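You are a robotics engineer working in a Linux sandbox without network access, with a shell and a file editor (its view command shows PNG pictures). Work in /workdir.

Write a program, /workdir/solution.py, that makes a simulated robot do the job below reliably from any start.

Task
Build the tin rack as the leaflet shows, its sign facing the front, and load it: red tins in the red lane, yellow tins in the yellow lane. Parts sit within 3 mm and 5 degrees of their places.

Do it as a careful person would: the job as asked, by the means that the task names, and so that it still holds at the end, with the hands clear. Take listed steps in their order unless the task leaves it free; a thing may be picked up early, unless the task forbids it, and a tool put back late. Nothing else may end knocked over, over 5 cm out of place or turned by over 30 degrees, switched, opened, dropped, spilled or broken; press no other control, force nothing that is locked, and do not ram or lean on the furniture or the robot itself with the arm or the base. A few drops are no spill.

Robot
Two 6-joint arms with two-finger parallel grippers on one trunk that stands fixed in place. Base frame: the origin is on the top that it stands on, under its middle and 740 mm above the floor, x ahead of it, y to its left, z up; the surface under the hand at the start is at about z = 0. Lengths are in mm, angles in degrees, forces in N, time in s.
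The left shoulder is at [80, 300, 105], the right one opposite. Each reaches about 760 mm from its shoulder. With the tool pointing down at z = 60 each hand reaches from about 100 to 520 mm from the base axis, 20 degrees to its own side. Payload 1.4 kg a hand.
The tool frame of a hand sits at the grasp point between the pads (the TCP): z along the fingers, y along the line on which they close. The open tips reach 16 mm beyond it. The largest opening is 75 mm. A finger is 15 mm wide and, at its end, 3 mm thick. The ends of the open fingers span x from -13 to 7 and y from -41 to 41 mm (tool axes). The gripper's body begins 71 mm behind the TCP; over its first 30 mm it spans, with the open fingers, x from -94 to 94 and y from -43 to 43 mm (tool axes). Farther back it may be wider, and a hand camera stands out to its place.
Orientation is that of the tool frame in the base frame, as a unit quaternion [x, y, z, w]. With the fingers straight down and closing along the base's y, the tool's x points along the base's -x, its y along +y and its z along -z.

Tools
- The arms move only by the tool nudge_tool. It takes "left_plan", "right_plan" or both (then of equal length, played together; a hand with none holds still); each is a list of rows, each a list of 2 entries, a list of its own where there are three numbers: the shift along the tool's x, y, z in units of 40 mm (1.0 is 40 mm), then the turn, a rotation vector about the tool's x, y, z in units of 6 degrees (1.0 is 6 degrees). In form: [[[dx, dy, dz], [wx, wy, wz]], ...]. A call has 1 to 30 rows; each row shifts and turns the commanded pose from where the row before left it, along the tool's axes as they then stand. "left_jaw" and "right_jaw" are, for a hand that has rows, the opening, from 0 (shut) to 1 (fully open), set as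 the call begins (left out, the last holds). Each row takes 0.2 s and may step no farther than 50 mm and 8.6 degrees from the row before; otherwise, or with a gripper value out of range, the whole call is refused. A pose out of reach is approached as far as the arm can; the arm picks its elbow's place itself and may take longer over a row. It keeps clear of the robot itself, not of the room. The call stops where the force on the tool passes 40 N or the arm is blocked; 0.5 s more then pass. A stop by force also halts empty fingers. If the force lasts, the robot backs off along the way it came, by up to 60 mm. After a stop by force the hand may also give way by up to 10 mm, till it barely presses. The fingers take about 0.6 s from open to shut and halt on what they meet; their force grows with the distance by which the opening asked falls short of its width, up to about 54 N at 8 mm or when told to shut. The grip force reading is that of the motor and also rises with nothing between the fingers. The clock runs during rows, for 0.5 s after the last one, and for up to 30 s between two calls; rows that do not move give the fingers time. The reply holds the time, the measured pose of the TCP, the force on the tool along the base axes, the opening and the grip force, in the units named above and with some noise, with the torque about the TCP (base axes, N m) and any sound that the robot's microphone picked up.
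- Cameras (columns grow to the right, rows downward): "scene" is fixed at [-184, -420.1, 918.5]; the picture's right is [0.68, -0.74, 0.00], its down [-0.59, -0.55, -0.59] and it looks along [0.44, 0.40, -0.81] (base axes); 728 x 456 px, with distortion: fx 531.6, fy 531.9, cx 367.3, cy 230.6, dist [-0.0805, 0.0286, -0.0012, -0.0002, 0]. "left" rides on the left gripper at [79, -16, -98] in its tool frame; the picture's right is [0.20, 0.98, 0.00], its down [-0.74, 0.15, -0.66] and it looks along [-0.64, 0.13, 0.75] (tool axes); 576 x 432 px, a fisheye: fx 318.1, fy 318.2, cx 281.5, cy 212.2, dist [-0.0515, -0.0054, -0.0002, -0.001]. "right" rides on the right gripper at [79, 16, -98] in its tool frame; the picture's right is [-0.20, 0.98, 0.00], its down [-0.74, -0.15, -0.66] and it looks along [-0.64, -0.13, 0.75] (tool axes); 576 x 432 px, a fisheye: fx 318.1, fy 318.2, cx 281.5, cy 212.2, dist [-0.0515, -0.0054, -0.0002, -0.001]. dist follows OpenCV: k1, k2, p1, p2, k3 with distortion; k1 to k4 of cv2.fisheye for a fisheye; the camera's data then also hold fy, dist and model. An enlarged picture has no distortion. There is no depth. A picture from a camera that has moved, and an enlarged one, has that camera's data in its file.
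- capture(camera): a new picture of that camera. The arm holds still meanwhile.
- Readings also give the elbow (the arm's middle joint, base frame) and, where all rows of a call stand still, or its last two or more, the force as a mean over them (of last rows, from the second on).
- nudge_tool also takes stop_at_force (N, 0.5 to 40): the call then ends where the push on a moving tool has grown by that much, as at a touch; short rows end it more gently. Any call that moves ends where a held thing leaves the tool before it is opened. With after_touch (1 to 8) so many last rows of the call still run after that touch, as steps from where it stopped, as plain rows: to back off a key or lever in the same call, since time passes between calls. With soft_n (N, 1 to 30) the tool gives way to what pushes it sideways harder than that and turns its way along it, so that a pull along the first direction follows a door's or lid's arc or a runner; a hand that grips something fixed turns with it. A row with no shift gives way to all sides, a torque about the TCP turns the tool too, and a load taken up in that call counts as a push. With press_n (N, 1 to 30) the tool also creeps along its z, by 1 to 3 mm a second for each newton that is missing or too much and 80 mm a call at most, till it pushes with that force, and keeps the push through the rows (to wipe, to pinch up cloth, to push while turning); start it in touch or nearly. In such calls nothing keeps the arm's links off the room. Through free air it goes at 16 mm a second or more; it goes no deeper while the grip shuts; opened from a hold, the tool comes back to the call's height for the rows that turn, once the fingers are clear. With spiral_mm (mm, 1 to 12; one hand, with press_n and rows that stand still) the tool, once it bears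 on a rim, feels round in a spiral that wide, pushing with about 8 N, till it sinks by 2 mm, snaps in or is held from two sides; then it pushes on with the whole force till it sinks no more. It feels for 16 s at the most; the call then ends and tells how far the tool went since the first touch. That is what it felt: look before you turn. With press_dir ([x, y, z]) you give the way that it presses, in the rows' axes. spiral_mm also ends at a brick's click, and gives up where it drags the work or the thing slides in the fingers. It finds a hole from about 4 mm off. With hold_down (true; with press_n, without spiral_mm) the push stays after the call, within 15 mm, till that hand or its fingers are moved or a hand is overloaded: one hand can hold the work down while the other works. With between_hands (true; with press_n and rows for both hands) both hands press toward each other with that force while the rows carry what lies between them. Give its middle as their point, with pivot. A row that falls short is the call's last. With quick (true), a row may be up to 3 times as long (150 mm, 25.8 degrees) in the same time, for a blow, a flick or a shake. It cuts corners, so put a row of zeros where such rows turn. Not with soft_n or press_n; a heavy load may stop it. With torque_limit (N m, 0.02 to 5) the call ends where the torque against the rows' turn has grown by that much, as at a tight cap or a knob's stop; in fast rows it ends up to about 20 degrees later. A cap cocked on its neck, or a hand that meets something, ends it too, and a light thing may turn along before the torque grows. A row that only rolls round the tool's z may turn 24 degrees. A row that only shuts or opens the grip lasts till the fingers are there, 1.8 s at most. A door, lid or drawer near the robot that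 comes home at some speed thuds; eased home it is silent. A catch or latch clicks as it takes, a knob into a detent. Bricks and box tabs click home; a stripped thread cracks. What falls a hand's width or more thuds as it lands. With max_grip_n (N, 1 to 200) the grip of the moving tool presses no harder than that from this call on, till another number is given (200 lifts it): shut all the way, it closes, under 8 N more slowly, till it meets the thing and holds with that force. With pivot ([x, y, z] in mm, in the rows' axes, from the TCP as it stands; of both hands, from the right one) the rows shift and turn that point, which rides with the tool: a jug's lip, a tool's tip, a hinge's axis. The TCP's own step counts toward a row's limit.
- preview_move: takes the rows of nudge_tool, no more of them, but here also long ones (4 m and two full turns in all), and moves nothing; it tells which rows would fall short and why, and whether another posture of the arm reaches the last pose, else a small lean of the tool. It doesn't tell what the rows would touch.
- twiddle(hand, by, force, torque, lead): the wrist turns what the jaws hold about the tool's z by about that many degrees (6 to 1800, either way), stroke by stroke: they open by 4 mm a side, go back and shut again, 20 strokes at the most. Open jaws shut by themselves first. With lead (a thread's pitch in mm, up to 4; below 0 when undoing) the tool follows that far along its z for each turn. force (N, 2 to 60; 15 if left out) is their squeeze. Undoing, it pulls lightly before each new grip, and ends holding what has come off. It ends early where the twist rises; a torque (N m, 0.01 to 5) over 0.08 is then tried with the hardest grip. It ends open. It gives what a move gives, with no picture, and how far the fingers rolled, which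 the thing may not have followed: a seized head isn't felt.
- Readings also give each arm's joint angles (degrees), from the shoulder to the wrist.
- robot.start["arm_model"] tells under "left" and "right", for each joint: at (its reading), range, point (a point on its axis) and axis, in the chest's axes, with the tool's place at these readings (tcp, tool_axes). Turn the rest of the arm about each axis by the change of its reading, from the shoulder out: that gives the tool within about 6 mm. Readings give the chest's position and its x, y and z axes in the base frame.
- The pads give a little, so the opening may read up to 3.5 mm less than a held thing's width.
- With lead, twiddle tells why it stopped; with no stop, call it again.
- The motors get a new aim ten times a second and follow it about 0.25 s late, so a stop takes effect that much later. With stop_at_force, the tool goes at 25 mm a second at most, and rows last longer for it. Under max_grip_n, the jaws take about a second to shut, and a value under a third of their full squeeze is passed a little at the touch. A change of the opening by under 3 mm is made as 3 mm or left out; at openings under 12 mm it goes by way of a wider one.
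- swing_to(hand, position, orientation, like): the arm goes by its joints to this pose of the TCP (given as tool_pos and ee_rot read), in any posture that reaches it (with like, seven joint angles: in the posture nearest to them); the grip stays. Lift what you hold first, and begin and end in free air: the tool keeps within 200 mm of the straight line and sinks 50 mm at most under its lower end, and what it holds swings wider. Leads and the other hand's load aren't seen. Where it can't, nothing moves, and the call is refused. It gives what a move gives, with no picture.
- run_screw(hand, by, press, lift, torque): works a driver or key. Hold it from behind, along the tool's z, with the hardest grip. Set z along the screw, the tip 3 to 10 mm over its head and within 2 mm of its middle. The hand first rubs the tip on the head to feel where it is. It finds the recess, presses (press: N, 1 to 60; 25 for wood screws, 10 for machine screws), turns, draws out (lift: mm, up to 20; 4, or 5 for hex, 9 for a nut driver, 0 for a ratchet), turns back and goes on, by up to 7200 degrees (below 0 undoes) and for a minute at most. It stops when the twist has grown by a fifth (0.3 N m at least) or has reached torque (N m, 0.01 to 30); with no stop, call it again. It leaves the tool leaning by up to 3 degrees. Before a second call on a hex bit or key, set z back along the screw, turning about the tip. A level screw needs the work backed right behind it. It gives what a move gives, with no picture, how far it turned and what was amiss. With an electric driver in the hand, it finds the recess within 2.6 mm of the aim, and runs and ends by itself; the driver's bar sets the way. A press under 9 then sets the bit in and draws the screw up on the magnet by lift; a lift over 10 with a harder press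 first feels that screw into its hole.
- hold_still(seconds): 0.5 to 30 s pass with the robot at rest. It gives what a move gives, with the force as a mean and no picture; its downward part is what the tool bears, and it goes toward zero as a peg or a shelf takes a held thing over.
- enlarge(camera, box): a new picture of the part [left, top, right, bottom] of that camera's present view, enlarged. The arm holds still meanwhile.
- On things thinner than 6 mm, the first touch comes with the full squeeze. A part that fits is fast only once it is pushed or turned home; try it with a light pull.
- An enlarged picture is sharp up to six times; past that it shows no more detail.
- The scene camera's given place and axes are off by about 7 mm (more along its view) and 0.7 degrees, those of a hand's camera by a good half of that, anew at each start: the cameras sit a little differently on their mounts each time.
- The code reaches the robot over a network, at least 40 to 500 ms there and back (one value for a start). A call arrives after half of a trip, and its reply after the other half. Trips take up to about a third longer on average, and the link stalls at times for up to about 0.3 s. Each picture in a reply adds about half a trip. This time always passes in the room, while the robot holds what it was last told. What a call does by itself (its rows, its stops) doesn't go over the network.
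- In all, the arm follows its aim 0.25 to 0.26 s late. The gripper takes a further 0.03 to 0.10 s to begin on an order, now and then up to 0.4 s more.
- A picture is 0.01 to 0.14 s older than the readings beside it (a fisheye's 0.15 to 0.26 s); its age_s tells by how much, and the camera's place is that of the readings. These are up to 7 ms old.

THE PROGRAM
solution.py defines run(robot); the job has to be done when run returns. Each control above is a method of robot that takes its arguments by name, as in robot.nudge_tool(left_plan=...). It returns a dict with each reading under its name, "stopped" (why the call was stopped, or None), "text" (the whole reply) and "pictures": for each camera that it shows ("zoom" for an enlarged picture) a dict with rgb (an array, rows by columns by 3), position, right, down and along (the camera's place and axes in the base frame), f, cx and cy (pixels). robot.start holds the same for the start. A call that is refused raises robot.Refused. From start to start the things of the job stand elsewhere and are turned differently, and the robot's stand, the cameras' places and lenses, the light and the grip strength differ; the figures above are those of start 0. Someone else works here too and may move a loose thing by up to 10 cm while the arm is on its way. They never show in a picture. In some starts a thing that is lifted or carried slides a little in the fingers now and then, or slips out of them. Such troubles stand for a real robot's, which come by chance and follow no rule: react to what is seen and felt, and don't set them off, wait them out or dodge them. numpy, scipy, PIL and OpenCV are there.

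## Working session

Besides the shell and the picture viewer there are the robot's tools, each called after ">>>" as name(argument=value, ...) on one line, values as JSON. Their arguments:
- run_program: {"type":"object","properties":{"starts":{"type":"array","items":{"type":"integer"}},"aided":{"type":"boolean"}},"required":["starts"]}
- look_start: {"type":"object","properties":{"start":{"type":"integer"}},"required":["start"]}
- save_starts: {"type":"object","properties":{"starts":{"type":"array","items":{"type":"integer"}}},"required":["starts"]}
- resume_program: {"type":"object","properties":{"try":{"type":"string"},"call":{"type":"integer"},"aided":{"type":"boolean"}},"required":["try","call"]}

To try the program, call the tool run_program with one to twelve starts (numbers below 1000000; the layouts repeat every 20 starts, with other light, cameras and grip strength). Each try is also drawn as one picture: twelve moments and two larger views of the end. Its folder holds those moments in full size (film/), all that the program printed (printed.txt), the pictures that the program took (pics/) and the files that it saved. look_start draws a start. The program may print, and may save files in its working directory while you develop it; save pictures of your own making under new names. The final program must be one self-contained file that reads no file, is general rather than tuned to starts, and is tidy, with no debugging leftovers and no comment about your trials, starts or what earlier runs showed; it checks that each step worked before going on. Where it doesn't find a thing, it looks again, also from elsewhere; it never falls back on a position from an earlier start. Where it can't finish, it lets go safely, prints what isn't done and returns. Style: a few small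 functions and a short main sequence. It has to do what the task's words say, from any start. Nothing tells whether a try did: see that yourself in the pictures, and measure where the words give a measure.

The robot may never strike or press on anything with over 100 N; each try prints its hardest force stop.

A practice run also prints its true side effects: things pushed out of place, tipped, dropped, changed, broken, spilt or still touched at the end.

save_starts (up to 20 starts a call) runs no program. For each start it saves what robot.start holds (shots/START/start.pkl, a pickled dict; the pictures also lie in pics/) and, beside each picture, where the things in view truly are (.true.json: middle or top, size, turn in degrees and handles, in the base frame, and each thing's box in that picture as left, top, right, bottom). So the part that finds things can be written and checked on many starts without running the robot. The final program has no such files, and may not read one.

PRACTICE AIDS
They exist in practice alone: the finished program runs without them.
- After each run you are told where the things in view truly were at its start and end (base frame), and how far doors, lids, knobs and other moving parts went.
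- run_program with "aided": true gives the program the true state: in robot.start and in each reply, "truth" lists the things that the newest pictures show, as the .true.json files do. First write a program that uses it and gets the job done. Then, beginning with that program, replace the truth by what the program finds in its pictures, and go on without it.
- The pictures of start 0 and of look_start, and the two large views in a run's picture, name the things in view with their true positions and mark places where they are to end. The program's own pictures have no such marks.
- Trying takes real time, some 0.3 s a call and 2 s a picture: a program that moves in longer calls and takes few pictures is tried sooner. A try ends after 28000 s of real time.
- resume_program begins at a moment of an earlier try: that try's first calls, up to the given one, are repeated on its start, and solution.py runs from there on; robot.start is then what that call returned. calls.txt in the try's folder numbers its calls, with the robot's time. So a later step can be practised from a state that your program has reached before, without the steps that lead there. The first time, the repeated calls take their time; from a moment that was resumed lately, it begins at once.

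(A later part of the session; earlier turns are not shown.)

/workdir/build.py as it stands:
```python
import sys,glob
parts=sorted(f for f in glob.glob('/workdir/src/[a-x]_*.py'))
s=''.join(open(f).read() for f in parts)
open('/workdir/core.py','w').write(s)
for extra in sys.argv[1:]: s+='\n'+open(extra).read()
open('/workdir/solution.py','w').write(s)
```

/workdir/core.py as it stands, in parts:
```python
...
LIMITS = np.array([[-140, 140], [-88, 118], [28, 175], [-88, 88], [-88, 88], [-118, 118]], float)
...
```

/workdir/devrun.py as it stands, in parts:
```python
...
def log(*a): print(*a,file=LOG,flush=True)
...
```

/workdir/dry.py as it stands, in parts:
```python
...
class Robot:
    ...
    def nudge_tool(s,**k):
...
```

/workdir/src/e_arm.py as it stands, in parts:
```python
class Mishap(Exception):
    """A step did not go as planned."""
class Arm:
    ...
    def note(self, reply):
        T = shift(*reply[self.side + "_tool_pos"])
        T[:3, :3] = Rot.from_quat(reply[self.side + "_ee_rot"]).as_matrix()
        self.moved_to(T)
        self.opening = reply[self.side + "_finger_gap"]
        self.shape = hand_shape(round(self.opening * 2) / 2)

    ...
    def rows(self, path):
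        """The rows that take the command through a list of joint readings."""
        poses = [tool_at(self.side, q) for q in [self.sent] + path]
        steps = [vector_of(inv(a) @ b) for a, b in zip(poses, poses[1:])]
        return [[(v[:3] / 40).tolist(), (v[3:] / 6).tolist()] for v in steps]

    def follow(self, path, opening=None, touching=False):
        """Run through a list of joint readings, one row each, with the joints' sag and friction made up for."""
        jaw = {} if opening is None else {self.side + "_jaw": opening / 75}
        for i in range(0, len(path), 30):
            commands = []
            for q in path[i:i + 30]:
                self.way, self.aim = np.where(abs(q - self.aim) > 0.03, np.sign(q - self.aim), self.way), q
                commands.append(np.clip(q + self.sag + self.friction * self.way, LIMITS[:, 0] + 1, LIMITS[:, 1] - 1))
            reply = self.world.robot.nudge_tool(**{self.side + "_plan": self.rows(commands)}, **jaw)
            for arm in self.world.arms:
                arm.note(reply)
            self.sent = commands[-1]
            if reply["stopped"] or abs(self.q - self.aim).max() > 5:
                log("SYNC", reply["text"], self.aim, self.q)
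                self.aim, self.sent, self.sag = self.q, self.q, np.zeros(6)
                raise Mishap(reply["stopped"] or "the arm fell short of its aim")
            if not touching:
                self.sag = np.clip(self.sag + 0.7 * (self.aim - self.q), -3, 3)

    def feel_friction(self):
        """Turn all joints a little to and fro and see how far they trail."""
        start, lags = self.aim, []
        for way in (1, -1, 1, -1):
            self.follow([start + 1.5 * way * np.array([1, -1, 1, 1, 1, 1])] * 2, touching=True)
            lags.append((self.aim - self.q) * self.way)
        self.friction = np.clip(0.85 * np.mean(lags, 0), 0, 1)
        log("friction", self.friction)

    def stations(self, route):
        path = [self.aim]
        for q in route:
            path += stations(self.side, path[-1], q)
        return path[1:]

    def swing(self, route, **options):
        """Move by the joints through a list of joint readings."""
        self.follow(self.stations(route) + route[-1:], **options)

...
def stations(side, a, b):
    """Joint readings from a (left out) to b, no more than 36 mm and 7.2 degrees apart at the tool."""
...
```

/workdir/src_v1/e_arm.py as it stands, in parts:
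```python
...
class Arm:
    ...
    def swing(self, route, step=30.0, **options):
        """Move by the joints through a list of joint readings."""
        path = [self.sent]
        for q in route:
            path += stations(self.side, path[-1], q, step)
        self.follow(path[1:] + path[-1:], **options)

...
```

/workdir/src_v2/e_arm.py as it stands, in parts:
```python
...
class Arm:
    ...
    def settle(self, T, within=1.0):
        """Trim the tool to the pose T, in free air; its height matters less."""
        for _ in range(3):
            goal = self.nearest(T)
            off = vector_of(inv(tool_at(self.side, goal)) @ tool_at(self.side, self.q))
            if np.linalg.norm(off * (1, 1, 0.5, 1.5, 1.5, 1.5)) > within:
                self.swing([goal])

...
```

>>> run_program(starts=[35,21])

```text
start 35: the program ran to its end; ended at 607 s after 437 calls; force stops 0; side effects: none; picture: runs/025_start35/film.png
truly, at the start (base frame, mm): tin rack base middle [295.0, 28.0, 11.0], turned 5.0 degrees; lane wall middle [345.0, 425.0, 51.0], turned -90.0 degrees; lane wall middle [345.0, 379.0, 51.0], turned -90.0 degrees; lane wall middle [345.0, 333.0, 51.0], turned -90.0 degrees; cross bar middle [345.0, 287.0, 27.0], turned 0.0 degrees; cross bar middle [345.0, 241.0, 27.0], turned 0.0 degrees; lane ramp middle [345.0, -338.0, 25.0], turned -90.0 degrees; lane ramp middle [469.0, -447.0, 23.0], turned -30.0 degrees; tomato paste tin middle [257.0, -157.0, 36.0], turned -105.0 degrees; tomato paste tin middle [345.0, -157.0, 36.0], turned -106.0 degrees; tomato paste tin middle [433.0, -157.0, 36.0], turned -106.0 degrees; chilli paste tin middle [257.0, -257.0, 36.0], turned -105.0 degrees; chilli paste tin middle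 [345.0, -257.0, 36.0], turned -105.0 degrees; chilli paste tin middle [433.0, -257.0, 36.0], turned -106.0 degrees; rack sign middle [345.0, 195.0, 27.0], turned 0.0 degrees; plywood parts board middle [345.0, 310.0, 15.0], turned -90.0 degrees
truly, at the end (base frame, mm): tin rack base middle [301.0, 24.0, 11.0], turned -90.0 degrees; lane wall middle [311.0, -56.0, 54.0], turned -90.0 degrees; lane wall middle [311.0, 24.0, 54.0], turned -90.0 degrees; lane wall middle [310.0, 104.0, 54.0], turned -90.0 degrees; cross bar middle [402.0, 24.0, 85.0], turned -90.0 degrees; cross bar middle [218.0, 23.0, 61.0], turned -90.0 degrees; lane ramp middle [308.0, 64.0, 31.0], turned -90.0 degrees; lane ramp middle [307.0, -17.0, 31.0], turned -90.0 degrees; tomato paste tin middle [353.0, 65.0, 70.0], turned 1.0 degrees; tomato paste tin middle [300.0, 63.0, 65.0], turned 1.0 degrees; tomato paste tin middle [247.0, 64.0, 59.0], turned 0.0 degrees; chilli paste tin middle [353.0, -16.0, 71.0], turned 0.0 degrees; chilli paste tin middle [301.0, -16.0, 65.0], turned 0.0 degrees; chilli paste tin middle [248.0, -16.0, 59.0], turned 0.0 degrees; rack sign middle [190.0, 23.0, 29.0], turned -90.0 degrees; plywood parts board middle [345.0, 310.0, 15.0], turned -90.0 degrees
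done, real 930

start 21: the program crashed; ended at 27 s after 24 calls; force stops 0; side effects: none; picture: runs/025_start21/film.png
truly, at the start (base frame, mm): tin rack base middle [353.0, 121.0, 11.0], turned -81.0 degrees; lane wall middle [332.0, 523.0, 51.0], turned -96.0 degrees; lane wall middle [327.0, 477.0, 51.0], turned -96.0 degrees; lane wall middle [322.0, 432.0, 51.0], turned -96.0 degrees; cross bar middle [318.0, 386.0, 27.0], turned -6.0 degrees; cross bar middle [313.0, 340.0, 27.0], turned -6.0 degrees; lane ramp middle [341.0, -285.0, 25.0], turned -89.0 degrees; lane ramp middle [331.0, -379.0, 24.0], turned 126.0 degrees; tomato paste tin middle [251.0, -104.0, 36.0], turned -90.0 degrees; tomato paste tin middle [339.0, -104.0, 36.0], turned -90.0 degrees; tomato paste tin middle [427.0, -103.0, 36.0], turned -90.0 degrees; chilli paste tin middle [252.0, -204.0, 36.0], turned -90.0 degrees; chilli paste tin middle [340.0, -204.0, 36.0], turned -90.0 degrees; chilli paste tin middle [428.0, -203.0, 36.0], turned -91.0 degrees; rack sign middle [308.0, 294.0, 27.0], turned -6.0 degrees; tin board middle [340.0, -217.0, 9.0], turned -89.0 degrees
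truly, at the end (base frame, mm): tin rack base middle [353.0, 121.0, 11.0], turned -81.0 degrees; lane wall middle [332.0, 523.0, 51.0], turned -96.0 degrees; lane wall middle [327.0, 477.0, 51.0], turned -96.0 degrees; lane wall middle [322.0, 432.0, 51.0], turned -96.0 degrees; cross bar middle [318.0, 386.0, 27.0], turned -6.0 degrees; cross bar middle [313.0, 340.0, 27.0], turned -6.0 degrees; lane ramp middle [341.0, -285.0, 25.0], turned -89.0 degrees; lane ramp middle [331.0, -379.0, 24.0], turned 126.0 degrees; tomato paste tin middle [251.0, -104.0, 36.0], turned -90.0 degrees; tomato paste tin middle [339.0, -104.0, 36.0], turned -90.0 degrees; tomato paste tin middle [427.0, -103.0, 36.0], turned -90.0 degrees; chilli paste tin middle [252.0, -204.0, 36.0], turned -90.0 degrees; chilli paste tin middle [340.0, -204.0, 36.0], turned -90.0 degrees; chilli paste tin middle [428.0, -203.0, 36.0], turned -91.0 degrees; rack sign middle [308.0, 294.0, 27.0], turned -6.0 degrees; tin board middle [340.0, -217.0, 9.0], turned -89.0 degrees
Traceback (most recent call last):
  File "solution.py", line 1497, in run
    world=World(robot); found=survey(world); k0=0
                              ~~~~~~^^^^^^^
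  File "solution.py", line 998, in survey
    study(left, kit, (45,), 380)
    ~~~~~^^^^^^^^^^^^^^^^^^^^^^^
  File "solution.py", line 961, in study
    look_at(arm, part.pose()[:3, 3], distance, swing, 28)
    ~~~~~~~^^^^^^^^^^^^^^^^^^^^^^^^^^^^^^^^^^^^^^^^^^^^^^
  File "solution.py", line 898, in look_at
    return travel(arm, q, opening=75)
  File "solution.py", line 862, in travel
    return arm.swing(route, **options)
           ~~~~~~~~~^^^^^^^^^^^^^^^^^^
  File "solution.py", line 701, in swing
    self.follow(self.stations(route) + route[-1:], **options)
    ~~~~~~~~~~~^^^^^^^^^^^^^^^^^^^^^^^^^^^^^^^^^^^^^^^^^^^^^^
  File "solution.py", line 673, in follow
    reply = self.world.robot.nudge_tool(**{self.side + "_plan": self.rows(commands)}, **jaw)
  File "solution.py", line 1451, in call
    t0=time.time(); r=f(**k); s.n+=1; s.spent[name]=s.spent.get(name,0)+time.time()-t0
                      ~^^^^^
Refused: row 1 steps farther than a row can; nothing moved
```

```bash
cd /workdir; tail -12 runs/025_start21/log.txt | cut -c1-220; echo; grep -v "^ \|^#" runs/025_start35/log.txt | sed 's/  */ /g' | cut -c1-150 | head -230
```

```text
#10 12s r 2  p [ 342.9 -304.7  159.2] f [-3.  0. -2.] q [-1 12 84 84 91  2] g 75.0  
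friction [0.23 0.56 0.52 0.26 0.24 0.24]
#12 14s l 9 {'left_jaw': 1.0} p [279.5 131.1 224.1] f [1. 0. 1.] q [15 -4 93 81 64 56] g 75.0  
  o003 l base       0.80/0.36/692 d [ 2.52 -8.93 10.39 -2.65  1.34 -0.06] s [15.59 18.19 13.31  2.98  1.77  5.29] 0.3s
  o003 l base       1.00/0.99/738 d [-2.5  -2.69  9.78  2.61 -1.39 -0.03] s [15.59 18.19 13.31  2.98  1.77  5.29] 0.1s
#15 17s l 5 {'left_jaw': 1.0} p [278.3 108.6 207.6] f [-1.  1. -1.] q [34 -3 89 80 91 63] g 75.0  
  o004 l base       0.99/0.77/752 d [ 8.03  2.36  2.56  1.06 -1.57  0.34] s [5.   2.51 2.29 0.65 0.97 0.41] 0.1s
#18 22s l 19 {'left_jaw': 1.0} p [285.6 157.7 214.6] f [1. 0. 0.] q [ 47  -9  95  78 102 -51] g 75.0  
  o005 l base       1.00/0.96/763 d [-0.08  0.6   1.16  0.26  0.23 -0.18] s [2.41 2.27 2.09 0.4  0.47 0.39] 0.1s
#21 25s l 8 {'left_jaw': 1.0} p [298.7 365.  207.6] f [ 2. -2.  3.] q [  9 -12 103  80 113 -66] g 75.0  
  o006 l parts board 0.56/0.27/1062 d [ 2.8   0.1  -1.03  0.08 -0.59 -1.55] s [ 8.64 10.08  1.54  0.23  0.44  4.29] 0.5s
  o006 l parts board 0.91/0.76/999 d [-0.18  0.28  0.12  0.29  0.48 -1.55] s [ 9.31 10.08  1.58  0.23  0.44  4.29] 0.2s

friction [0.15 0.59 0.44 0.29 0.31 0.38]
friction [0.17 0.66 0.54 0.18 0.41 0.38]
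base [293.44 24.33 -0.12 -0.05 -0.01 4.24]
parts board [346.99 310.41 0.11 0.03 0.04 0.02]
sign [347.04 195.41 9.06 0.03 0.04 0.02]
cross bar [347.02 241.41 9.08 0.03 0.04 0.02]
cross bar [347. 287.41 9.1 0.03 0.04 0.02]
wall [346.99 333.41 9.12 0.03 0.04 0.02]
wall [346.97 379.41 9.15 0.03 0.04 0.02]
wall [346.95 425.41 9.17 0.03 0.04 0.02]
ramp [ 338.08 -346.2 9.33 -0.17 0.52 -0.61]
ramp [ 461.42 -455.07 6.11 4.86 -0.94 57.82]
red tin [ 344.44 -163.12 35.86 -0.06 0.06 89.46]
red tin [ 432.65 -164.15 35.77 0. 0. -90.63]
red tin [ 255.7 -161.98 35.88 -0.12 0.13 89.36]
yellow tin [ 254.69 -260.85 36.23 -0.02 0.01 89.37]
yellow tin [ 343.1 -265.54 36.05 0.01 -0.01 89.26]
yellow tin [ 427.63 -270.67 36.01 0. -0. 89.27]
== checkpoint 0 call 45 real 91 {'nudg': 42, 'prev': 11, 'capt': 26}
turn -94.24204749574986 [200. 40.33 26. ] [300. 24.33 -2. ] 16.685038407000107 right
base [291.65 28.67 9.87 -0. 1.33 4.25] [ 0.01 -2.6 -2.4 3. -1.56 0.13]
base [215.89 41.03 13.92 -0.67 1.14 4.61] [-0.12 -3. -1.99 3. -2.09 0.02]
base [202.67 41.22 19.11 -0.28 -0.73 -19.47] [-0.12 -3. -2.25 3. -1.54 0.14]
base [206.62 38.31 17.25 -0.43 -2.15 -58.44] [-0.1 -3. -2.36 3. -0.1 0.05]
base [204.07 33.95 17.61 -0.94 -2.62 -90.2 ] [-0.08 -3. -2.54 2.87 1.33 0.22]
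base [305.29 21.89 19.81 -0.15 -1.36 -89.87] [ 0.1 -3. -2.49 3. 2.2 -0.02]
base [299.76 20.76 1.98 -0.86 -0.44 -89.77] [ 0.1 -3. -2.49 3. 2.2 -0.02]
home? True [ 32.22 -407.05 -6.72 -0.22 0.46 -0.49] 409.0 -6.0
grip ramp 0.75 [12. 0. 24.5] [ 0. 0. -1.] [0. 1. 0.] [-40. 5.5 16. 0. 0. 90. ] right
watch 4.9 [-61.45 -39.45 112.62 67.46 5.42 36.13]
hover 2.65 [ 0.09 1.1 -1.03 0.79 -0.78 0. ]
hover 0.84 [ 0. 0.43 -0.27 0.13 -0.02 0.19]
hover 1.36 [-0.04 -0.1 0.66 -0.37 0.05 0.01]
hover 0.68 [ 0.13 -0.33 0.49 -0.43 -0.17 -0.05]
change 1.4
hover 1.18 [ 0.05 0.28 -0.8 0.87 -0.21 0. ]
hover 0.95 [ 0.07 -0.35 0.54 -0.59 -0.04 -0.03]
hover 0.87 [ 0.02 -0.1 -0.04 0.22 0.01 -0.1 ]
entry (0, 0) [-0.59 -0.29 7.16 -0.04 0.04 -0.07] lean 0.0
felt [-0.53 0.06 0.27 0.09 0.15 -0.08] 0.5
seen [-0.52 0.5 0.95 0.12 0.15 -0.11] 1.2
home? True [-1.02 0.65 0.64 -0.07 0.15 -0.13] 1.3 0.9
== checkpoint 1 call 94 real 180 {'nudg': 106, 'prev': 15, 'capt': 38, 'enla': 6}
home? True [ 160.22 -434.24 -9.8 4.7 -0.98 58.12] 539.6 -4.8
grip ramp 0.75 [12. 0. 24.5] [ 0. 0. -1.] [0. 1. 0.] [40. 5.5 16. 0. 0. 90. ] right
watch 2.16 [-10.72 -21.32 114.16 64.61 -35.88 -87.46]
hover 1.52 [ 0.13 -0.43 0.36 -0.22 0.14 -0.1 ]
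hover 1.37 [ 0.09 0.31 0.03 0.1 -0.11 -0.06]
hover 1.32 [ 0.19 0.04 -0.49 0.32 -0.35 -0.04]
hover 0.57 [-0.01 0.05 -0.01 -0. 0.14 -0.08]
change 1.99
hover 0.72 [-0.12 0.18 0. -0.04 0.14 0.02]
hover 1.12 [ 0.07 -0.06 -0.27 0.14 -0.18 0.17]
hover 0.21 [-0.03 0.06 -0.04 0.03 0.05 -0.07]
entry (0, 0) [-0.01 0.04 5.82 0. 0.08 -0.1 ] lean -0.0
felt [-0.23 -0.17 -0.55 -0. 0.09 -0.1 ] -0.4
seen [-0.29 0.05 -0.7 0.12 0.01 -0.09] -0.6
home? True [-0.17 -0.18 -0.81 0.05 -0.12 0.04] 0.3 -0.6
== checkpoint 2 call 121 real 233 {'nudg': 141, 'prev': 17, 'capt': 44, 'enla': 14}
home? True [ 33.5 231.53 -3.78 0.06 -0.02 0.1 ] 234.1 -3.8
grip wall 1.0 [ 5. 0. 41.] [ 0. 0. -1.] [0. 1. 0.] [-80. 9.5 13. 0. 0. 90. ] left
watch 1.7 [ 48.22 -20.17 94.79 76.8 2.63 109.63]
hover 2.54 [ 0.15 -0.19 0.55 -0.38 0.26 0.25]
hover 0.82 [ 0.02 -0.33 0.03 -0.01 0.04 -0.08]
hover 0.77 [ 0.01 0.08 -0.17 0.16 -0.22 -0.07]
change 0.7
entry (0, 0) [-0.08 -0.34 6.54 -0.21 0.3 0.16] lean -0.0
felt [-0.11 0.17 -0.74 -0.06 -0.08 0.03] -0.6
seen [ 0.1 0.47 -0.6 -0.03 -0.23 -0. ] -0.2
home? True [ 0. 0.6 -1.03 -0.03 -0. 0.02] 0.7 -1.0
== checkpoint 3 call 145 real 280 {'nudg': 171, 'prev': 18, 'capt': 49, 'enla': 21}
home? True [ 34.31 358.08 -3.74 0.06 -0.06 -0.06] 359.8 -3.7
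grip wall 1.0 [ 5. 0. 41.] [ 0. 0. -1.] [0. 1. 0.] [ 0. 9.5 13. 0. 0. 90. ] left
watch 1.78 [ 23.54 -22.45 104.9 68.34 25.92 71.17]
hover 2.79 [ 0.21 -0.11 -0.14 0.22 0.22 0.39]
hover 0.74 [ 0.11 -0.05 0.23 -0.28 -0.03 -0.08]
change 1.37
hover 0.86 [-0.04 -0.05 0.53 -0.54 0.14 0.04]
hover 1.0 [-0.21 0.03 -0.26 0.19 0.3 0.2 ]
hover 1.24 [-0.01 -0.01 0.1 -0.06 -0.27 -0.34]
hover 0.84 [ 0.03 -0.03 -0.03 0.02 0.14 0.2 ]
entry (0, 0) [ 0.45 0.2 6.25 0.07 -0.12 0.22] lean 0.0
felt [-0.27 -0.01 -1.14 0.08 -0.1 -0.24] -0.9
seen [-0.04 0.19 -0.97 0.14 -0.03 -0.28] -0.9
home? True [-0.1 0.3 -0.83 0.15 -0.06 -0.27] 0.8 -0.7
== checkpoint 4 call 172 real 340 {'nudg': 212, 'prev': 21, 'capt': 55, 'enla': 29}
home? True [ 35.16 484.61 -3.65 0.08 -0.07 -0.07] 486.0 -3.7
grip wall 1.0 [ 5. 0. 41.55] [ 0.09 0. -1. ] [0. 1. 0.] [80. 9.5 13. 0. 0. 90. ] left
watch 2.18 [ 0.01 -22.21 104.99 80.66 38.02 65.29]
hover 1.6 [ 0.16 0.4 -0.11 0.12 -0.14 0.04]
hover 1.82 [ 0.19 0.43 -0.41 0.48 -0.08 -0.1 ]
hover 0.99 [-0.06 0.14 0.31 -0.33 0.07 -0.11]
change 3.28
hover 1.71 [ 0.13 -0.14 -0.46 0.26 -0.13 0.03]
hover 1.18 [-0.02 -0.04 0.38 -0.16 -0.03 0.21]
hover 1.23 [ 0.08 -0.19 0.11 -0.03 -0.1 -0.36]
hover 0.82 [ 0. -0.06 0.47 -0.37 0.14 0.05]
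change 1.83
hover 0.73 [ 0.02 -0.01 -0.21 0.2 -0.08 0.18]
hover 0.51 [-0.03 -0.02 -0.02 -0.06 0. -0. ]
entry (0, 0) [ 0.12 -0.51 6.25 -0.09 -0.07 -0.03] lean 0.0
felt [-0.1 -0.88 -0.73 -0.13 -0.23 -0.15] -0.3
seen [-0.2 -0.1 -0.82 0.04 -0.15 -0.14] -0.5
home? True [-0.18 0.07 -0.84 0.16 -0.2 -0.14] 0.6 -0.5
== checkpoint 5 call 204 real 407 {'nudg': 256, 'prev': 22, 'capt': 63, 'enla': 39}
home? True [-266.64 -56.29 -58.86 0.14 0.01 89.93] 369.5 -58.7
grip cross bar 0.88 [16. 0. 32.43] [ 0.34 0. -0.94] [0. 1. 0.] [ 0. 101.5 68. 0. 0. 0. ] left
watch 2.65 [ -0.25 -21.4 105.36 80.25 38.01 65.38]
hover 1.25 [ 0.07 0.6 -0.78 0.66 0.11 0.17]
hover 0.66 [ 0.09 -0.59 1.17 -0.89 -0.08 0.03]
change 0.94
hover 0.64 [-0.03 0.21 -0.4 0.33 -0.01 -0.28]
hover 0.62 [ 0.04 0.09 -0.23 0.12 0.03 0.16]
entry (0, 0) [-0.1 0.22 6.33 -0.03 0.01 0.19] lean -0.1
felt [ 0.39 0.03 -0.64 0.41 -0.25 0.18] -0.2
seen [-0.27 0.12 -0.34 0.42 -0.37 0.15] 0.3
home? True [-0.7 0.53 -0.89 0.51 -0.11 0.11] 1.0 -0.7
== checkpoint 6 call 228 real 457 {'nudg': 290, 'prev': 24, 'capt': 69, 'enla': 46}
home? True [-220.63 128.5 -35.14 0.15 0. 89.89] 391.4 -35.4
grip cross bar 0.87 [16. 0. 31.] [ 0. 0. -1.] [0. 1. 0.] [ 0. -82.5 44.2 0. 0. 0. ] left
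watch 4.0 [ -0.29 -21.4 105.38 80.32 38.1 65.33]
hover 1.34 [ 0.17 -0.03 0.06 0.08 -0.03 0.17]
hover 1.45 [ 0.13 -0. 0.32 -0.05 -0.22 -0.27]
hover 1.15 [ 0.01 -0.17 -0.05 -0.15 0.03 -0. ]
hover 0.74 [-0.09 -0.07 0.16 -0. 0.23 0.1 ]
change 3.58
hover 0.69 [ 0.02 -0.31 0.07 -0.05 -0.11 -0.07]
hover 0.59 [ 0.12 0.26 -0.11 0.12 -0.21 -0.24]
change 1.6
hover 1.12 [ 0.13 -0.02 -0.34 0.15 -0.24 -0.03]
hover 0.66 [ 0.09 0.17 -0.17 0.13 -0.01 0.02]
entry (0, 0) [-0.05 0.41 5.95 -0.06 0.09 0.1 ] lean -0.5
felt [ 1.33 -0.77 0.42 -0.05 0.08 -0.06] 0.6
seen [ 1.46 -0.46 0.17 0.02 0.39 -0.04] 0.8
home? True [-0.72 -0.33 -0.47 0.34 0.34 0.05] 0.8 0.1
== checkpoint 7 call 258 real 526 {'nudg': 335, 'prev': 26, 'capt': 77, 'enla': 55}
home? True [-174.62 158.12 -4.03 0.17 -0. 89.93] 334.5 -4.4
grip sign 0.62 [16. 0. 31.] [ 0. 0. -1.] [0. 1. 0.] [ 0. -111.85 13. 0. 0. 0. ] left
watch 5.22 [ -0.33 -21.39 105.39 80.38 38.17 65.28]
hover 0.71 [-0.04 0.04 -0.14 0.08 -0.09 -0.16]
hover 0.76 [ 0.1 0. 0.15 -0.28 -0.03 0.18]
change 2.75
hover 0.4 [-0.04 0.15 -0.36 0.38 0.08 0.06]
entry (0, 0) [ 0.04 -0.03 6.96 0.02 0.17 0.02] lean 0.0
felt [ 0.91 -0.65 -0.36 0.03 0.01 -0.06] -0.3
seen [ 1.1 0.38 -0.08 0.08 -0.27 -0.03] 0.3
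home? True [ 1.17 0.78 -0.58 0.28 -0.1 -0.23] 1.6 -0.4
== checkpoint 8 call 280 real 573 {'nudg': 365, 'prev': 27, 'capt': 83, 'enla': 62}
home? True [223.27 185.58 -24.55 0.17 0.01 -0.67] 290.8 -24.9
grip red tin 0.84 [ 0. 0. -1.24] [-0.17 0. -0.98] [0. 1. 0.] [-40. -39. 62.96 0. 0. 0. ] right
hover 2.58 [ 0.14 0.64 -0.26 0.64 -0.12 -0.06]
hover 1.31 [ 0.18 -0.31 0.94 -0.63 -0.32 -0.05]
hover 1.21 [-0.11 -0.38 0.32 -0.07 0.17 0.09]
hover 0.46 [ 0.03 0.02 -0.11 0.1 0.07 -0.02]
change 4.28
hover 0.38 [ 0.08 0.13 -0.23 0.18 -0.11 0.19]
change 0.69
entry (0, 0) [-0.39 -0.21 6.16 0.11 -0.16 0.3 ] lean -0.3
felt [-0.72 1.02 -0.96 -0.03 0.56 -0.57] -0.6
seen [ 0.02 1.48 -1.53 -0.11 0.45 -0.57] -1.2
home? True [-0.28 -0.29 -1.08 0. -2.82 -0.01] 1.6 0.7
== checkpoint 9 call 308 real 632 {'nudg': 404, 'prev': 29, 'capt': 96, 'enla': 62}
home? True [222.87 44.2 -30.39 -0.18 -0.29 179.45] 308.4 -30.3
grip red tin 0.88 [ 0. 0. -1.24] [-0.17 0. -0.98] [ 0. -1. 0.] [-40. 13.71 68.51 10. 0. 0. ] right
hover 2.09 [ 0.19 0.88 -1.28 1.42 -0.05 0.12]
hover 1.82 [ 0.17 0.36 0.2 0.01 -0.17 0.08]
hover 0.68 [-0.09 -0.04 -0.07 0.14 0.12 0.22]
change 1.48
hover 1.37 [-0.14 -0.01 0.43 -0.18 0.16 -0.05]
hover 1.01 [-0.02 -0.14 -0.28 0.19 0.16 0.07]
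hover 0.71 [-0.07 0.05 -0.06 0.06 -0.02 -0.09]
entry (0, 0) [ 0.34 1.49 5.77 -0.02 -0.05 -0.17] lean 0.0
felt [-0.16 0.1 -1.86 0.11 0.09 -0.28] -1.7
seen [ 0.44 0.79 -2.08 0.04 -0.03 -0.37] -1.9
home? True [ 0.15 -0.62 -0.7 0. -0.85 -0.31] 1.0 -0.2
== checkpoint 10 call 334 real 692 {'nudg': 444, 'prev': 31, 'capt': 110, 'enla': 62}
home? True [222.13 -97.22 -36.21 -0.29 -0.26 179.34] 328.0 -35.6
grip red tin 0.46 [ 0. 0. -1.55] [-0.26 0. -0.97] [ 0. -1. 0.] [-40. 60.42 85.43 10. 0. 0. ] right
hover 3.02 [ 0.22 0.23 0.47 0.1 -0.18 -0.02]
hover 1.65 [ 0.05 0.25 -0.5 0.67 0.22 0.32]
hover 0.81 [ 0.03 -0.15 0.5 -0.4 0.06 -0.22]
change 3.14
hover 0.48 [-0.05 0.07 -0.26 0.29 0.06 0.05]
change 0.79
entry (0, 0) [-0.31 1.31 7.83 0.02 0.04 0.11] lean 0.5
felt [-1.15 0.84 -1.88 0.13 0.24 -0.13] -1.5
seen [-0.5 0.78 -4.05 -0.09 -0.26 -0.05] -3.7
home? True [-0.94 -0.18 -1.12 0. -2.43 -0.4 ] 2.1 0.4
== checkpoint 11 call 359 real 750 {'nudg': 479, 'prev': 34, 'capt': 124, 'enla': 62}
home? True [249.58 183.47 -24.4 0. -0.29 179.36] 396.9 -24.8
grip yellow tin 0.85 [ 0. 0. -1.] [-0. 0. -1.] [0. 1. 0.] [ 40. -39. 62.96 0. 0. 0. ] right
hover 2.75 [ 0.18 -0.21 -0.04 0.26 0.38 -0.06]
hover 0.99 [ 0.04 0.17 0.13 -0.09 0.08 -0.24]
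hover 0.8 [ 0.19 -0.26 0.25 -0.16 -0.26 -0.06]
change 2.39
hover 0.5 [ 0.05 0.02 -0.05 0.05 0. -0.14]
entry (0, 0) [-0.19 -0.37 6.08 -0.02 -0.02 -0.09] lean -0.2
felt [ 0.6 0.52 1.83 0.16 -0.16 -0.25] 2.0
seen [ 0.73 0.22 0.88 0.2 -0.41 -0.32] 1.2
home? True [ 1.75 -0.68 -0.27 0. 0.35 -0.14] 2.1 -0.1
== checkpoint 12 call 383 real 813 {'nudg': 523, 'prev': 36, 'capt': 136, 'enla': 62}
home? True [246.13 42.99 -30.21 0.05 -0.29 179.28] 330.3 -30.1
grip yellow tin 0.88 [ 0. 0. -1.] [-0. 0. -1.] [0. 1. 0.] [40. 13.71 68.51 10. 0. 0. ] right
hover 2.53 [ 0.22 0.15 0.17 0.22 0.02 -0.28]
hover 1.96 [ 0.16 0.23 0.08 0.22 0.03 -0.14]
hover 1.0 [ 0.09 0.07 -0.1 0.17 0.11 0.28]
change 1.98
hover 0.78 [-0. -0.38 0.36 -0.41 -0.17 -0.11]
hover 0.91 [ 0.13 0.14 0.3 -0.27 -0.2 -0.21]
hover 0.37 [-0.09 -0.07 -0.04 0.08 0.16 0.08]
entry (0, 0) [ 0.22 1.16 6.36 -0.11 0.11 -0.02] lean -0.1
felt [ 0.15 1.4 0.41 -0.06 0.16 -0.19] 0.8
seen [-0.15 0.64 -1.56 -0.38 -0.19 -0.21] -1.2
home? True [ 1.91 -0.28 -0.65 0. 0.5 -0.09] 2.2 -0.3
== checkpoint 13 call 409 real 872 {'nudg': 563, 'prev': 38, 'capt': 147, 'enla': 62}
home? True [241.05 -98.03 -35.81 -0.01 -0.29 179.33] 345.3 -35.3
grip yellow tin 0.47 [ 0. 0. -1.06] [-0.09 0. -1. ] [0. 1. 0.] [40. 60.42 85.43 10. 0. 0. ] right
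hover 2.54 [ 0.14 0.11 0.5 -0.02 0.05 -0.2 ]
hover 1.64 [ 0.25 0.45 -0.17 0.33 -0.26 0.21]
hover 0.75 [-0. 0.27 -0.19 0.15 0.19 0.02]
change 2.87
hover 0.41 [-0.04 0.09 -0.12 0.18 0.03 -0.01]
entry (0, 0) [ 0.38 1. 5.81 -0.12 -0.09 -0.03] lean -0.1
felt [ 0.16 0.88 -0.4 0.23 0.23 -0.49] 0.1
seen [ 0.84 1.08 -0.45 0.12 0.1 -0.49] -0.1
home? True [ 1.54 -0.17 -0.86 0. 0.61 -0.14] 1.8 -0.5
== checkpoint 14 call 433 real 924 {'nudg': 598, 'prev': 40, 'capt': 158, 'enla': 62}
```

View /workdir/runs/025_start35/film.png

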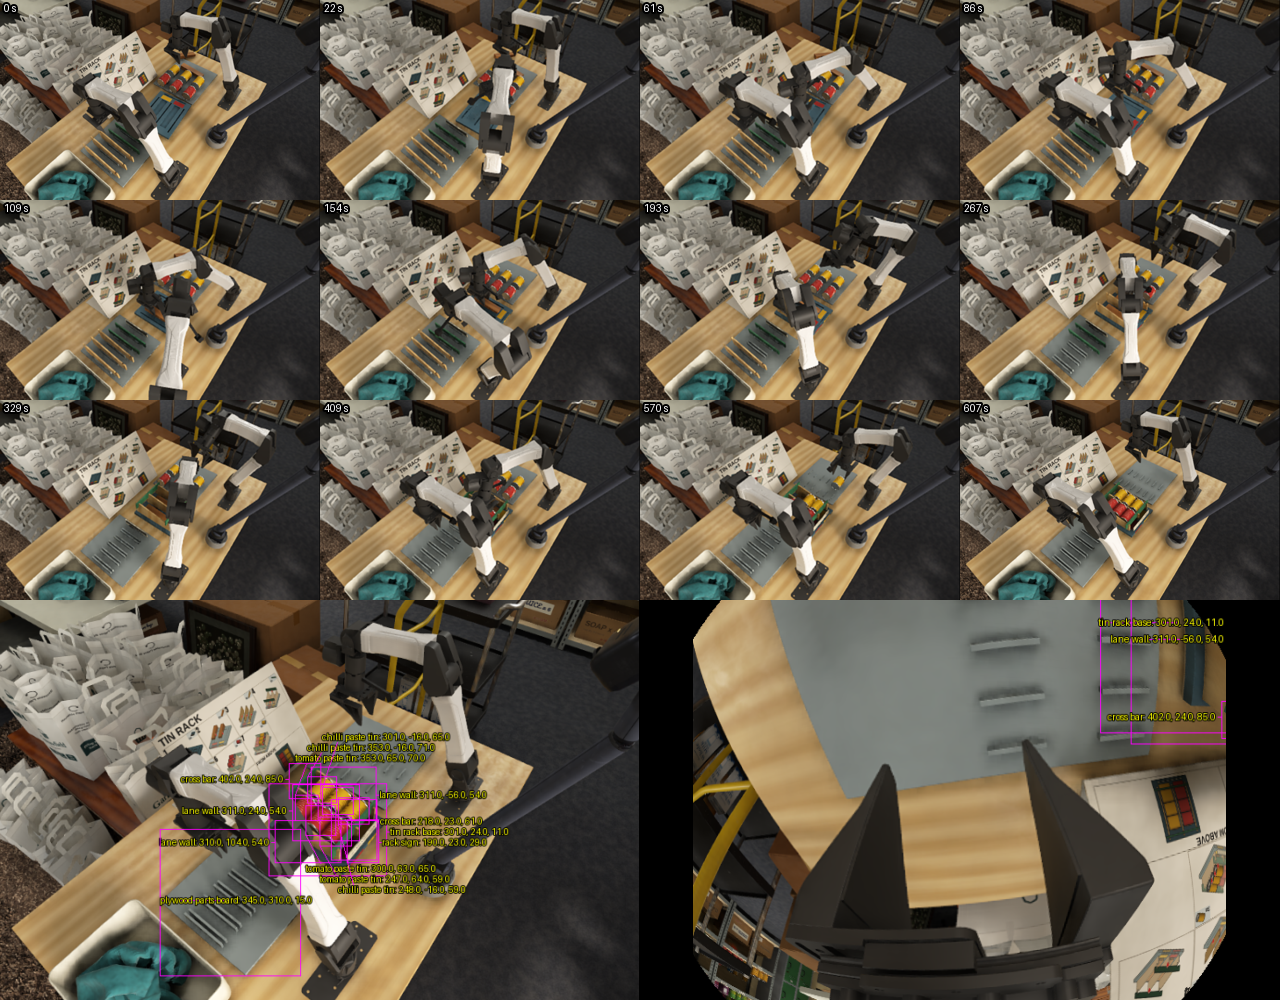

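```bash
cd /workdir; python3 - <<'E'
p='src/e_arm.py'; s=open(p).read()
a=s.index('    def follow(self'); b=s.index('    def feel_friction')
s=s[:a]+'''    def follow(self, route, opening=None, touching=False):
        """Move by the joints through a list of readings, with the joints' sag and friction made up for."""
        jaw, commands = {} if opening is None else {self.side + "_jaw": opening / 75}, []
        for q in route:
            self.way, self.aim = np.where(abs(q - self.aim) > 0.03, np.sign(q - self.aim), self.way), q
            commands.append(np.clip(q + self.sag + self.friction * self.way, LIMITS[:, 0] + 1, LIMITS[:, 1] - 1))
        path = self.stations(commands)
        for i in range(0, len(path), 30):
            reply = self.world.robot.nudge_tool(**{self.side + "_plan": self.rows(path[i:i + 30])}, **jaw)
            for arm in self.world.arms:
                arm.note(reply)
            self.sent = path[i:i + 30][-1]
            if reply["stopped"] or abs(self.q + self.sag - self.sent).max() > 6:
                log("SYNC", reply["stopped"], self.sent, self.sag, self.q)
                self.aim, self.sent, self.sag = self.q, self.q, np.zeros(6)
                raise Mishap(reply["stopped"] or "the arm fell short of its aim")
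        if not touching:
            self.sag = np.clip(self.sag + 0.7 * (self.aim - self.q), -4, 4)

'''+s[b:]
s=s.replace('''        path = [self.aim]
        for q in route:''','''        path = [self.sent]
        for q in route:''')
s=s.replace('''        """Move by the joints through a list of joint readings."""
        self.follow(self.stations(route) + route[-1:], **options)''','''        """The same, with a pause at the end to settle."""
        self.follow(route + route[-1:], **options)''')
open(p,'w').write(s)
E
sed -n '/def rows/,/def line/p' src/e_arm.py
python3 build.py devrun.py; python3 dry.py 1,7 2>&1 | tail -5
```

```text
    def rows(self, path):
        """The rows that take the command through a list of joint readings."""
        poses = [tool_at(self.side, q) for q in [self.sent] + path]
        steps = [vector_of(inv(a) @ b) for a, b in zip(poses, poses[1:])]
        return [[(v[:3] / 40).tolist(), (v[3:] / 6).tolist()] for v in steps]

    def follow(self, route, opening=None, touching=False):
        """Move by the joints through a list of readings, with the joints' sag and friction made up for."""
        jaw, commands = {} if opening is None else {self.side + "_jaw": opening / 75}, []
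        for q in route:
            self.way, self.aim = np.where(abs(q - self.aim) > 0.03, np.sign(q - self.aim), self.way), q
            commands.append(np.clip(q + self.sag + self.friction * self.way, LIMITS[:, 0] + 1, LIMITS[:, 1] - 1))
        path = self.stations(commands)
        for i in range(0, len(path), 30):
            reply = self.world.robot.nudge_tool(**{self.side + "_plan": self.rows(path[i:i + 30])}, **jaw)
            for arm in self.world.arms:
                arm.note(reply)
            self.sent = path[i:i + 30][-1]
            if reply["stopped"] or abs(self.q + self.sag - self.sent).max() > 6:
                log("SYNC", reply["stopped"], self.sent, self.sag, self.q)
                self.aim, self.sent, self.sag = self.q, self.q, np.zeros(6)
                raise Mishap(reply["stopped"] or "the arm fell short of its aim")
        if not touching:
            self.sag = np.clip(self.sag + 0.7 * (self.aim - self.q), -4, 4)

    def feel_friction(self):
        """Turn all joints a little to and fro and see how far they trail."""
        start, lags = self.aim, []
        for way in (1, -1, 1, -1):
            self.follow([start + 1.5 * way * np.array([1, -1, 1, 1, 1, 1])] * 2, touching=True)
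            lags.append((self.aim - self.q) * self.way)
        self.friction = np.clip(0.85 * np.mean(lags, 0), 0, 1)
        log("friction", self.friction)

    def stations(self, route):
        path = [self.sent]
        for q in route:
            path += stations(self.side, path[-1], q)
        return path[1:]

    def swing(self, route, **options):
        """The same, with a pause at the end to settle."""
        self.follow(route + route[-1:], **options)

    def line(self, T, step=15.0, **options):
1 ok sim 486 calls 206 pics 107 cpu 23
7 ok sim 582 calls 246 pics 117 cpu 24
```

>>> run_program(starts=[21,22,23])

```text
start 21: the program ran to its end; ended at 88 s after 98 calls; force stops 0; side effects: rack ramp0 is still touched; picture: runs/026_start21/film.png
truly, at the start (base frame, mm): tin rack base middle [353.0, 121.0, 11.0], turned -81.0 degrees; lane wall middle [332.0, 523.0, 51.0], turned -96.0 degrees; lane wall middle [327.0, 477.0, 51.0], turned -96.0 degrees; lane wall middle [322.0, 432.0, 51.0], turned -96.0 degrees; cross bar middle [318.0, 386.0, 27.0], turned -6.0 degrees; cross bar middle [313.0, 340.0, 27.0], turned -6.0 degrees; lane ramp middle [341.0, -285.0, 25.0], turned -89.0 degrees; lane ramp middle [331.0, -379.0, 24.0], turned 126.0 degrees; tomato paste tin middle [251.0, -104.0, 36.0], turned -90.0 degrees; tomato paste tin middle [339.0, -104.0, 36.0], turned -90.0 degrees; tomato paste tin middle [427.0, -103.0, 36.0], turned -90.0 degrees; chilli paste tin middle [252.0, -204.0, 36.0], turned -90.0 degrees; chilli paste tin middle [340.0, -204.0, 36.0], turned -90.0 degrees; chilli paste tin middle [428.0, -203.0, 36.0], turned -91.0 degrees; rack sign middle [308.0, 294.0, 27.0], turned -6.0 degrees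; tin board middle [340.0, -217.0, 9.0], turned -89.0 degrees
truly, at the end (base frame, mm): tin rack base middle [353.0, 121.0, 11.0], turned -81.0 degrees; lane wall middle [332.0, 523.0, 51.0], turned -96.0 degrees; lane wall middle [327.0, 477.0, 51.0], turned -96.0 degrees; lane wall middle [322.0, 432.0, 51.0], turned -96.0 degrees; cross bar middle [318.0, 386.0, 27.0], turned -6.0 degrees; cross bar middle [313.0, 340.0, 27.0], turned -6.0 degrees; lane ramp middle [339.0, -285.0, 71.0], turned -90.0 degrees; lane ramp middle [331.0, -379.0, 24.0], turned 126.0 degrees; tomato paste tin middle [251.0, -104.0, 36.0], turned -89.0 degrees; tomato paste tin middle [339.0, -104.0, 36.0], turned -92.0 degrees; tomato paste tin middle [427.0, -103.0, 36.0], turned -89.0 degrees; chilli paste tin middle [252.0, -204.0, 36.0], turned -90.0 degrees; chilli paste tin middle [340.0, -204.0, 36.0], turned -96.0 degrees; chilli paste tin middle [428.0, -203.0, 36.0], turned -100.0 degrees; rack sign middle [308.0, 294.0, 27.0], turned -6.0 degrees; tin board middle [340.0, -217.0, 9.0], turned -89.0 degrees
  step 0 call 62 there is no clear way
  step 0 call 74 there is no clear way
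  step 0 call 86 there is no clear way
  step 0 call 98 there is no clear way
STOPPED at step 0

start 22: the program ran to its end; ended at 569 s after 409 calls; force stops 0; side effects: rack bar1 is still touched; picture: runs/026_start22/film.png
truly, at the start (base frame, mm): tin rack base middle [304.0, 98.0, 11.0], turned -103.0 degrees; lane wall middle [350.0, 523.0, 51.0], turned -90.0 degrees; lane wall middle [349.0, 477.0, 51.0], turned -90.0 degrees; lane wall middle [349.0, 431.0, 51.0], turned -90.0 degrees; cross bar middle [349.0, 385.0, 27.0], turned 0.0 degrees; cross bar middle [348.0, 339.0, 27.0], turned 0.0 degrees; lane ramp middle [342.0, -280.0, 25.0], turned -92.0 degrees; lane ramp middle [356.0, -366.0, 25.0], turned -92.0 degrees; tomato paste tin middle [260.0, -97.0, 36.0], turned -96.0 degrees; tomato paste tin middle [348.0, -99.0, 36.0], turned -96.0 degrees; tomato paste tin middle [436.0, -102.0, 36.0], turned -96.0 degrees; chilli paste tin middle [257.0, -196.0, 36.0], turned -96.0 degrees; chilli paste tin middle [345.0, -199.0, 36.0], turned -96.0 degrees; chilli paste tin middle [433.0, -202.0, 36.0], turned -96.0 degrees; rack sign middle [348.0, 293.0, 27.0], turned 0.0 degrees; tin board middle [344.0, -212.0, 9.0], turned -92.0 degrees
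truly, at the end (base frame, mm): tin rack base middle [304.0, 98.0, 11.0], turned -103.0 degrees; lane wall middle [297.0, 18.0, 54.0], turned -103.0 degrees; lane wall middle [314.0, 95.0, 54.0], turned -103.0 degrees; lane wall middle [332.0, 174.0, 54.0], turned -103.0 degrees; cross bar middle [404.0, 75.0, 85.0], turned -103.0 degrees; cross bar middle [324.0, 534.0, 156.0], turned 0.0 degrees; lane ramp middle [301.0, 57.0, 31.0], turned -103.0 degrees; tomato paste tin middle [260.0, -97.0, 36.0], turned -92.0 degrees; tomato paste tin middle [348.0, -99.0, 36.0], turned -96.0 degrees; tomato paste tin middle [436.0, -102.0, 36.0], turned -93.0 degrees; chilli paste tin middle [257.0, -196.0, 36.0], turned -93.0 degrees; chilli paste tin middle [345.0, -199.0, 36.0], turned -98.0 degrees; chilli paste tin middle [433.0, -202.0, 36.0], turned -104.0 degrees; rack sign middle [213.0, 147.0, 97.0], turned -86.0 degrees; clothes basket middle [345.0, 692.0, 45.0], turned -90.0 degrees; teal t-shirt middle [363.0, 704.0, 40.0], its own corners (two of the hem, then the upper outer ends) [[424.0, 730.0, 5.0], [373.0, 683.0, 5.0], [257.0, 716.0, 5.0], [339.0, 744.0, 5.0]], the middle of its top edge [348.0, 723.0, 83.0], 17% lying open
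  step 6 call 241 the rack is not where it was
  step 6 call 299 the base can't be found
  step 6 call 354 the base can't be found
  step 6 call 409 the base can't be found
STOPPED at step 6

start 23: the program ran to its end; ended at 171 s after 134 calls; force stops 0; side effects: rack ramp1 is still touched; picture: runs/026_start23/film.png
truly, at the start (base frame, mm): tin rack base middle [318.0, 132.0, 11.0], turned -85.0 degrees; lane wall middle [333.0, 517.0, 51.0], turned -88.0 degrees; lane wall middle [335.0, 471.0, 51.0], turned -88.0 degrees; lane wall middle [337.0, 425.0, 51.0], turned -88.0 degrees; cross bar middle [339.0, 379.0, 27.0], turned 2.0 degrees; cross bar middle [341.0, 333.0, 27.0], turned 2.0 degrees; lane ramp middle [556.0, -334.0, 16.0], turned 80.0 degrees; lane ramp middle [287.0, -364.0, 23.0], turned -10.0 degrees; tomato paste tin middle [239.0, -76.0, 36.0], turned -83.0 degrees; tomato paste tin middle [327.0, -73.0, 36.0], turned -83.0 degrees; tomato paste tin middle [415.0, -69.0, 36.0], turned -83.0 degrees; chilli paste tin middle [243.0, -176.0, 36.0], turned -83.0 degrees; chilli paste tin middle [331.0, -173.0, 36.0], turned -83.0 degrees; chilli paste tin middle [419.0, -169.0, 36.0], turned -83.0 degrees; rack sign middle [343.0, 287.0, 27.0], turned 2.0 degrees; plywood parts board middle [338.0, 402.0, 15.0], turned -88.0 degrees
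truly, at the end (base frame, mm): tin rack base middle [318.0, 132.0, 11.0], turned -85.0 degrees; lane wall middle [333.0, 517.0, 51.0], turned -88.0 degrees; lane wall middle [335.0, 471.0, 51.0], turned -88.0 degrees; lane wall middle [337.0, 425.0, 51.0], turned -88.0 degrees; cross bar middle [339.0, 379.0, 27.0], turned 2.0 degrees; cross bar middle [341.0, 333.0, 27.0], turned 2.0 degrees; lane ramp middle [556.0, -334.0, 16.0], turned 80.0 degrees; lane ramp middle [323.0, 74.0, 85.0], turned -110.0 degrees; tomato paste tin middle [239.0, -76.0, 36.0], turned -87.0 degrees; tomato paste tin middle [327.0, -73.0, 36.0], turned -89.0 degrees; tomato paste tin middle [415.0, -69.0, 36.0], turned -88.0 degrees; chilli paste tin middle [243.0, -176.0, 36.0], turned -88.0 degrees; chilli paste tin middle [331.0, -173.0, 36.0], turned -90.0 degrees; chilli paste tin middle [419.0, -169.0, 36.0], turned -93.0 degrees; rack sign middle [343.0, 287.0, 27.0], turned 2.0 degrees; plywood parts board middle [338.0, 402.0, 15.0], turned -88.0 degrees
  step 0 call 84 there is no clear way
  step 0 call 110 there is no clear way
  step 0 call 122 there is no clear way
  step 0 call 134 there is no clear way
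STOPPED at step 0
```

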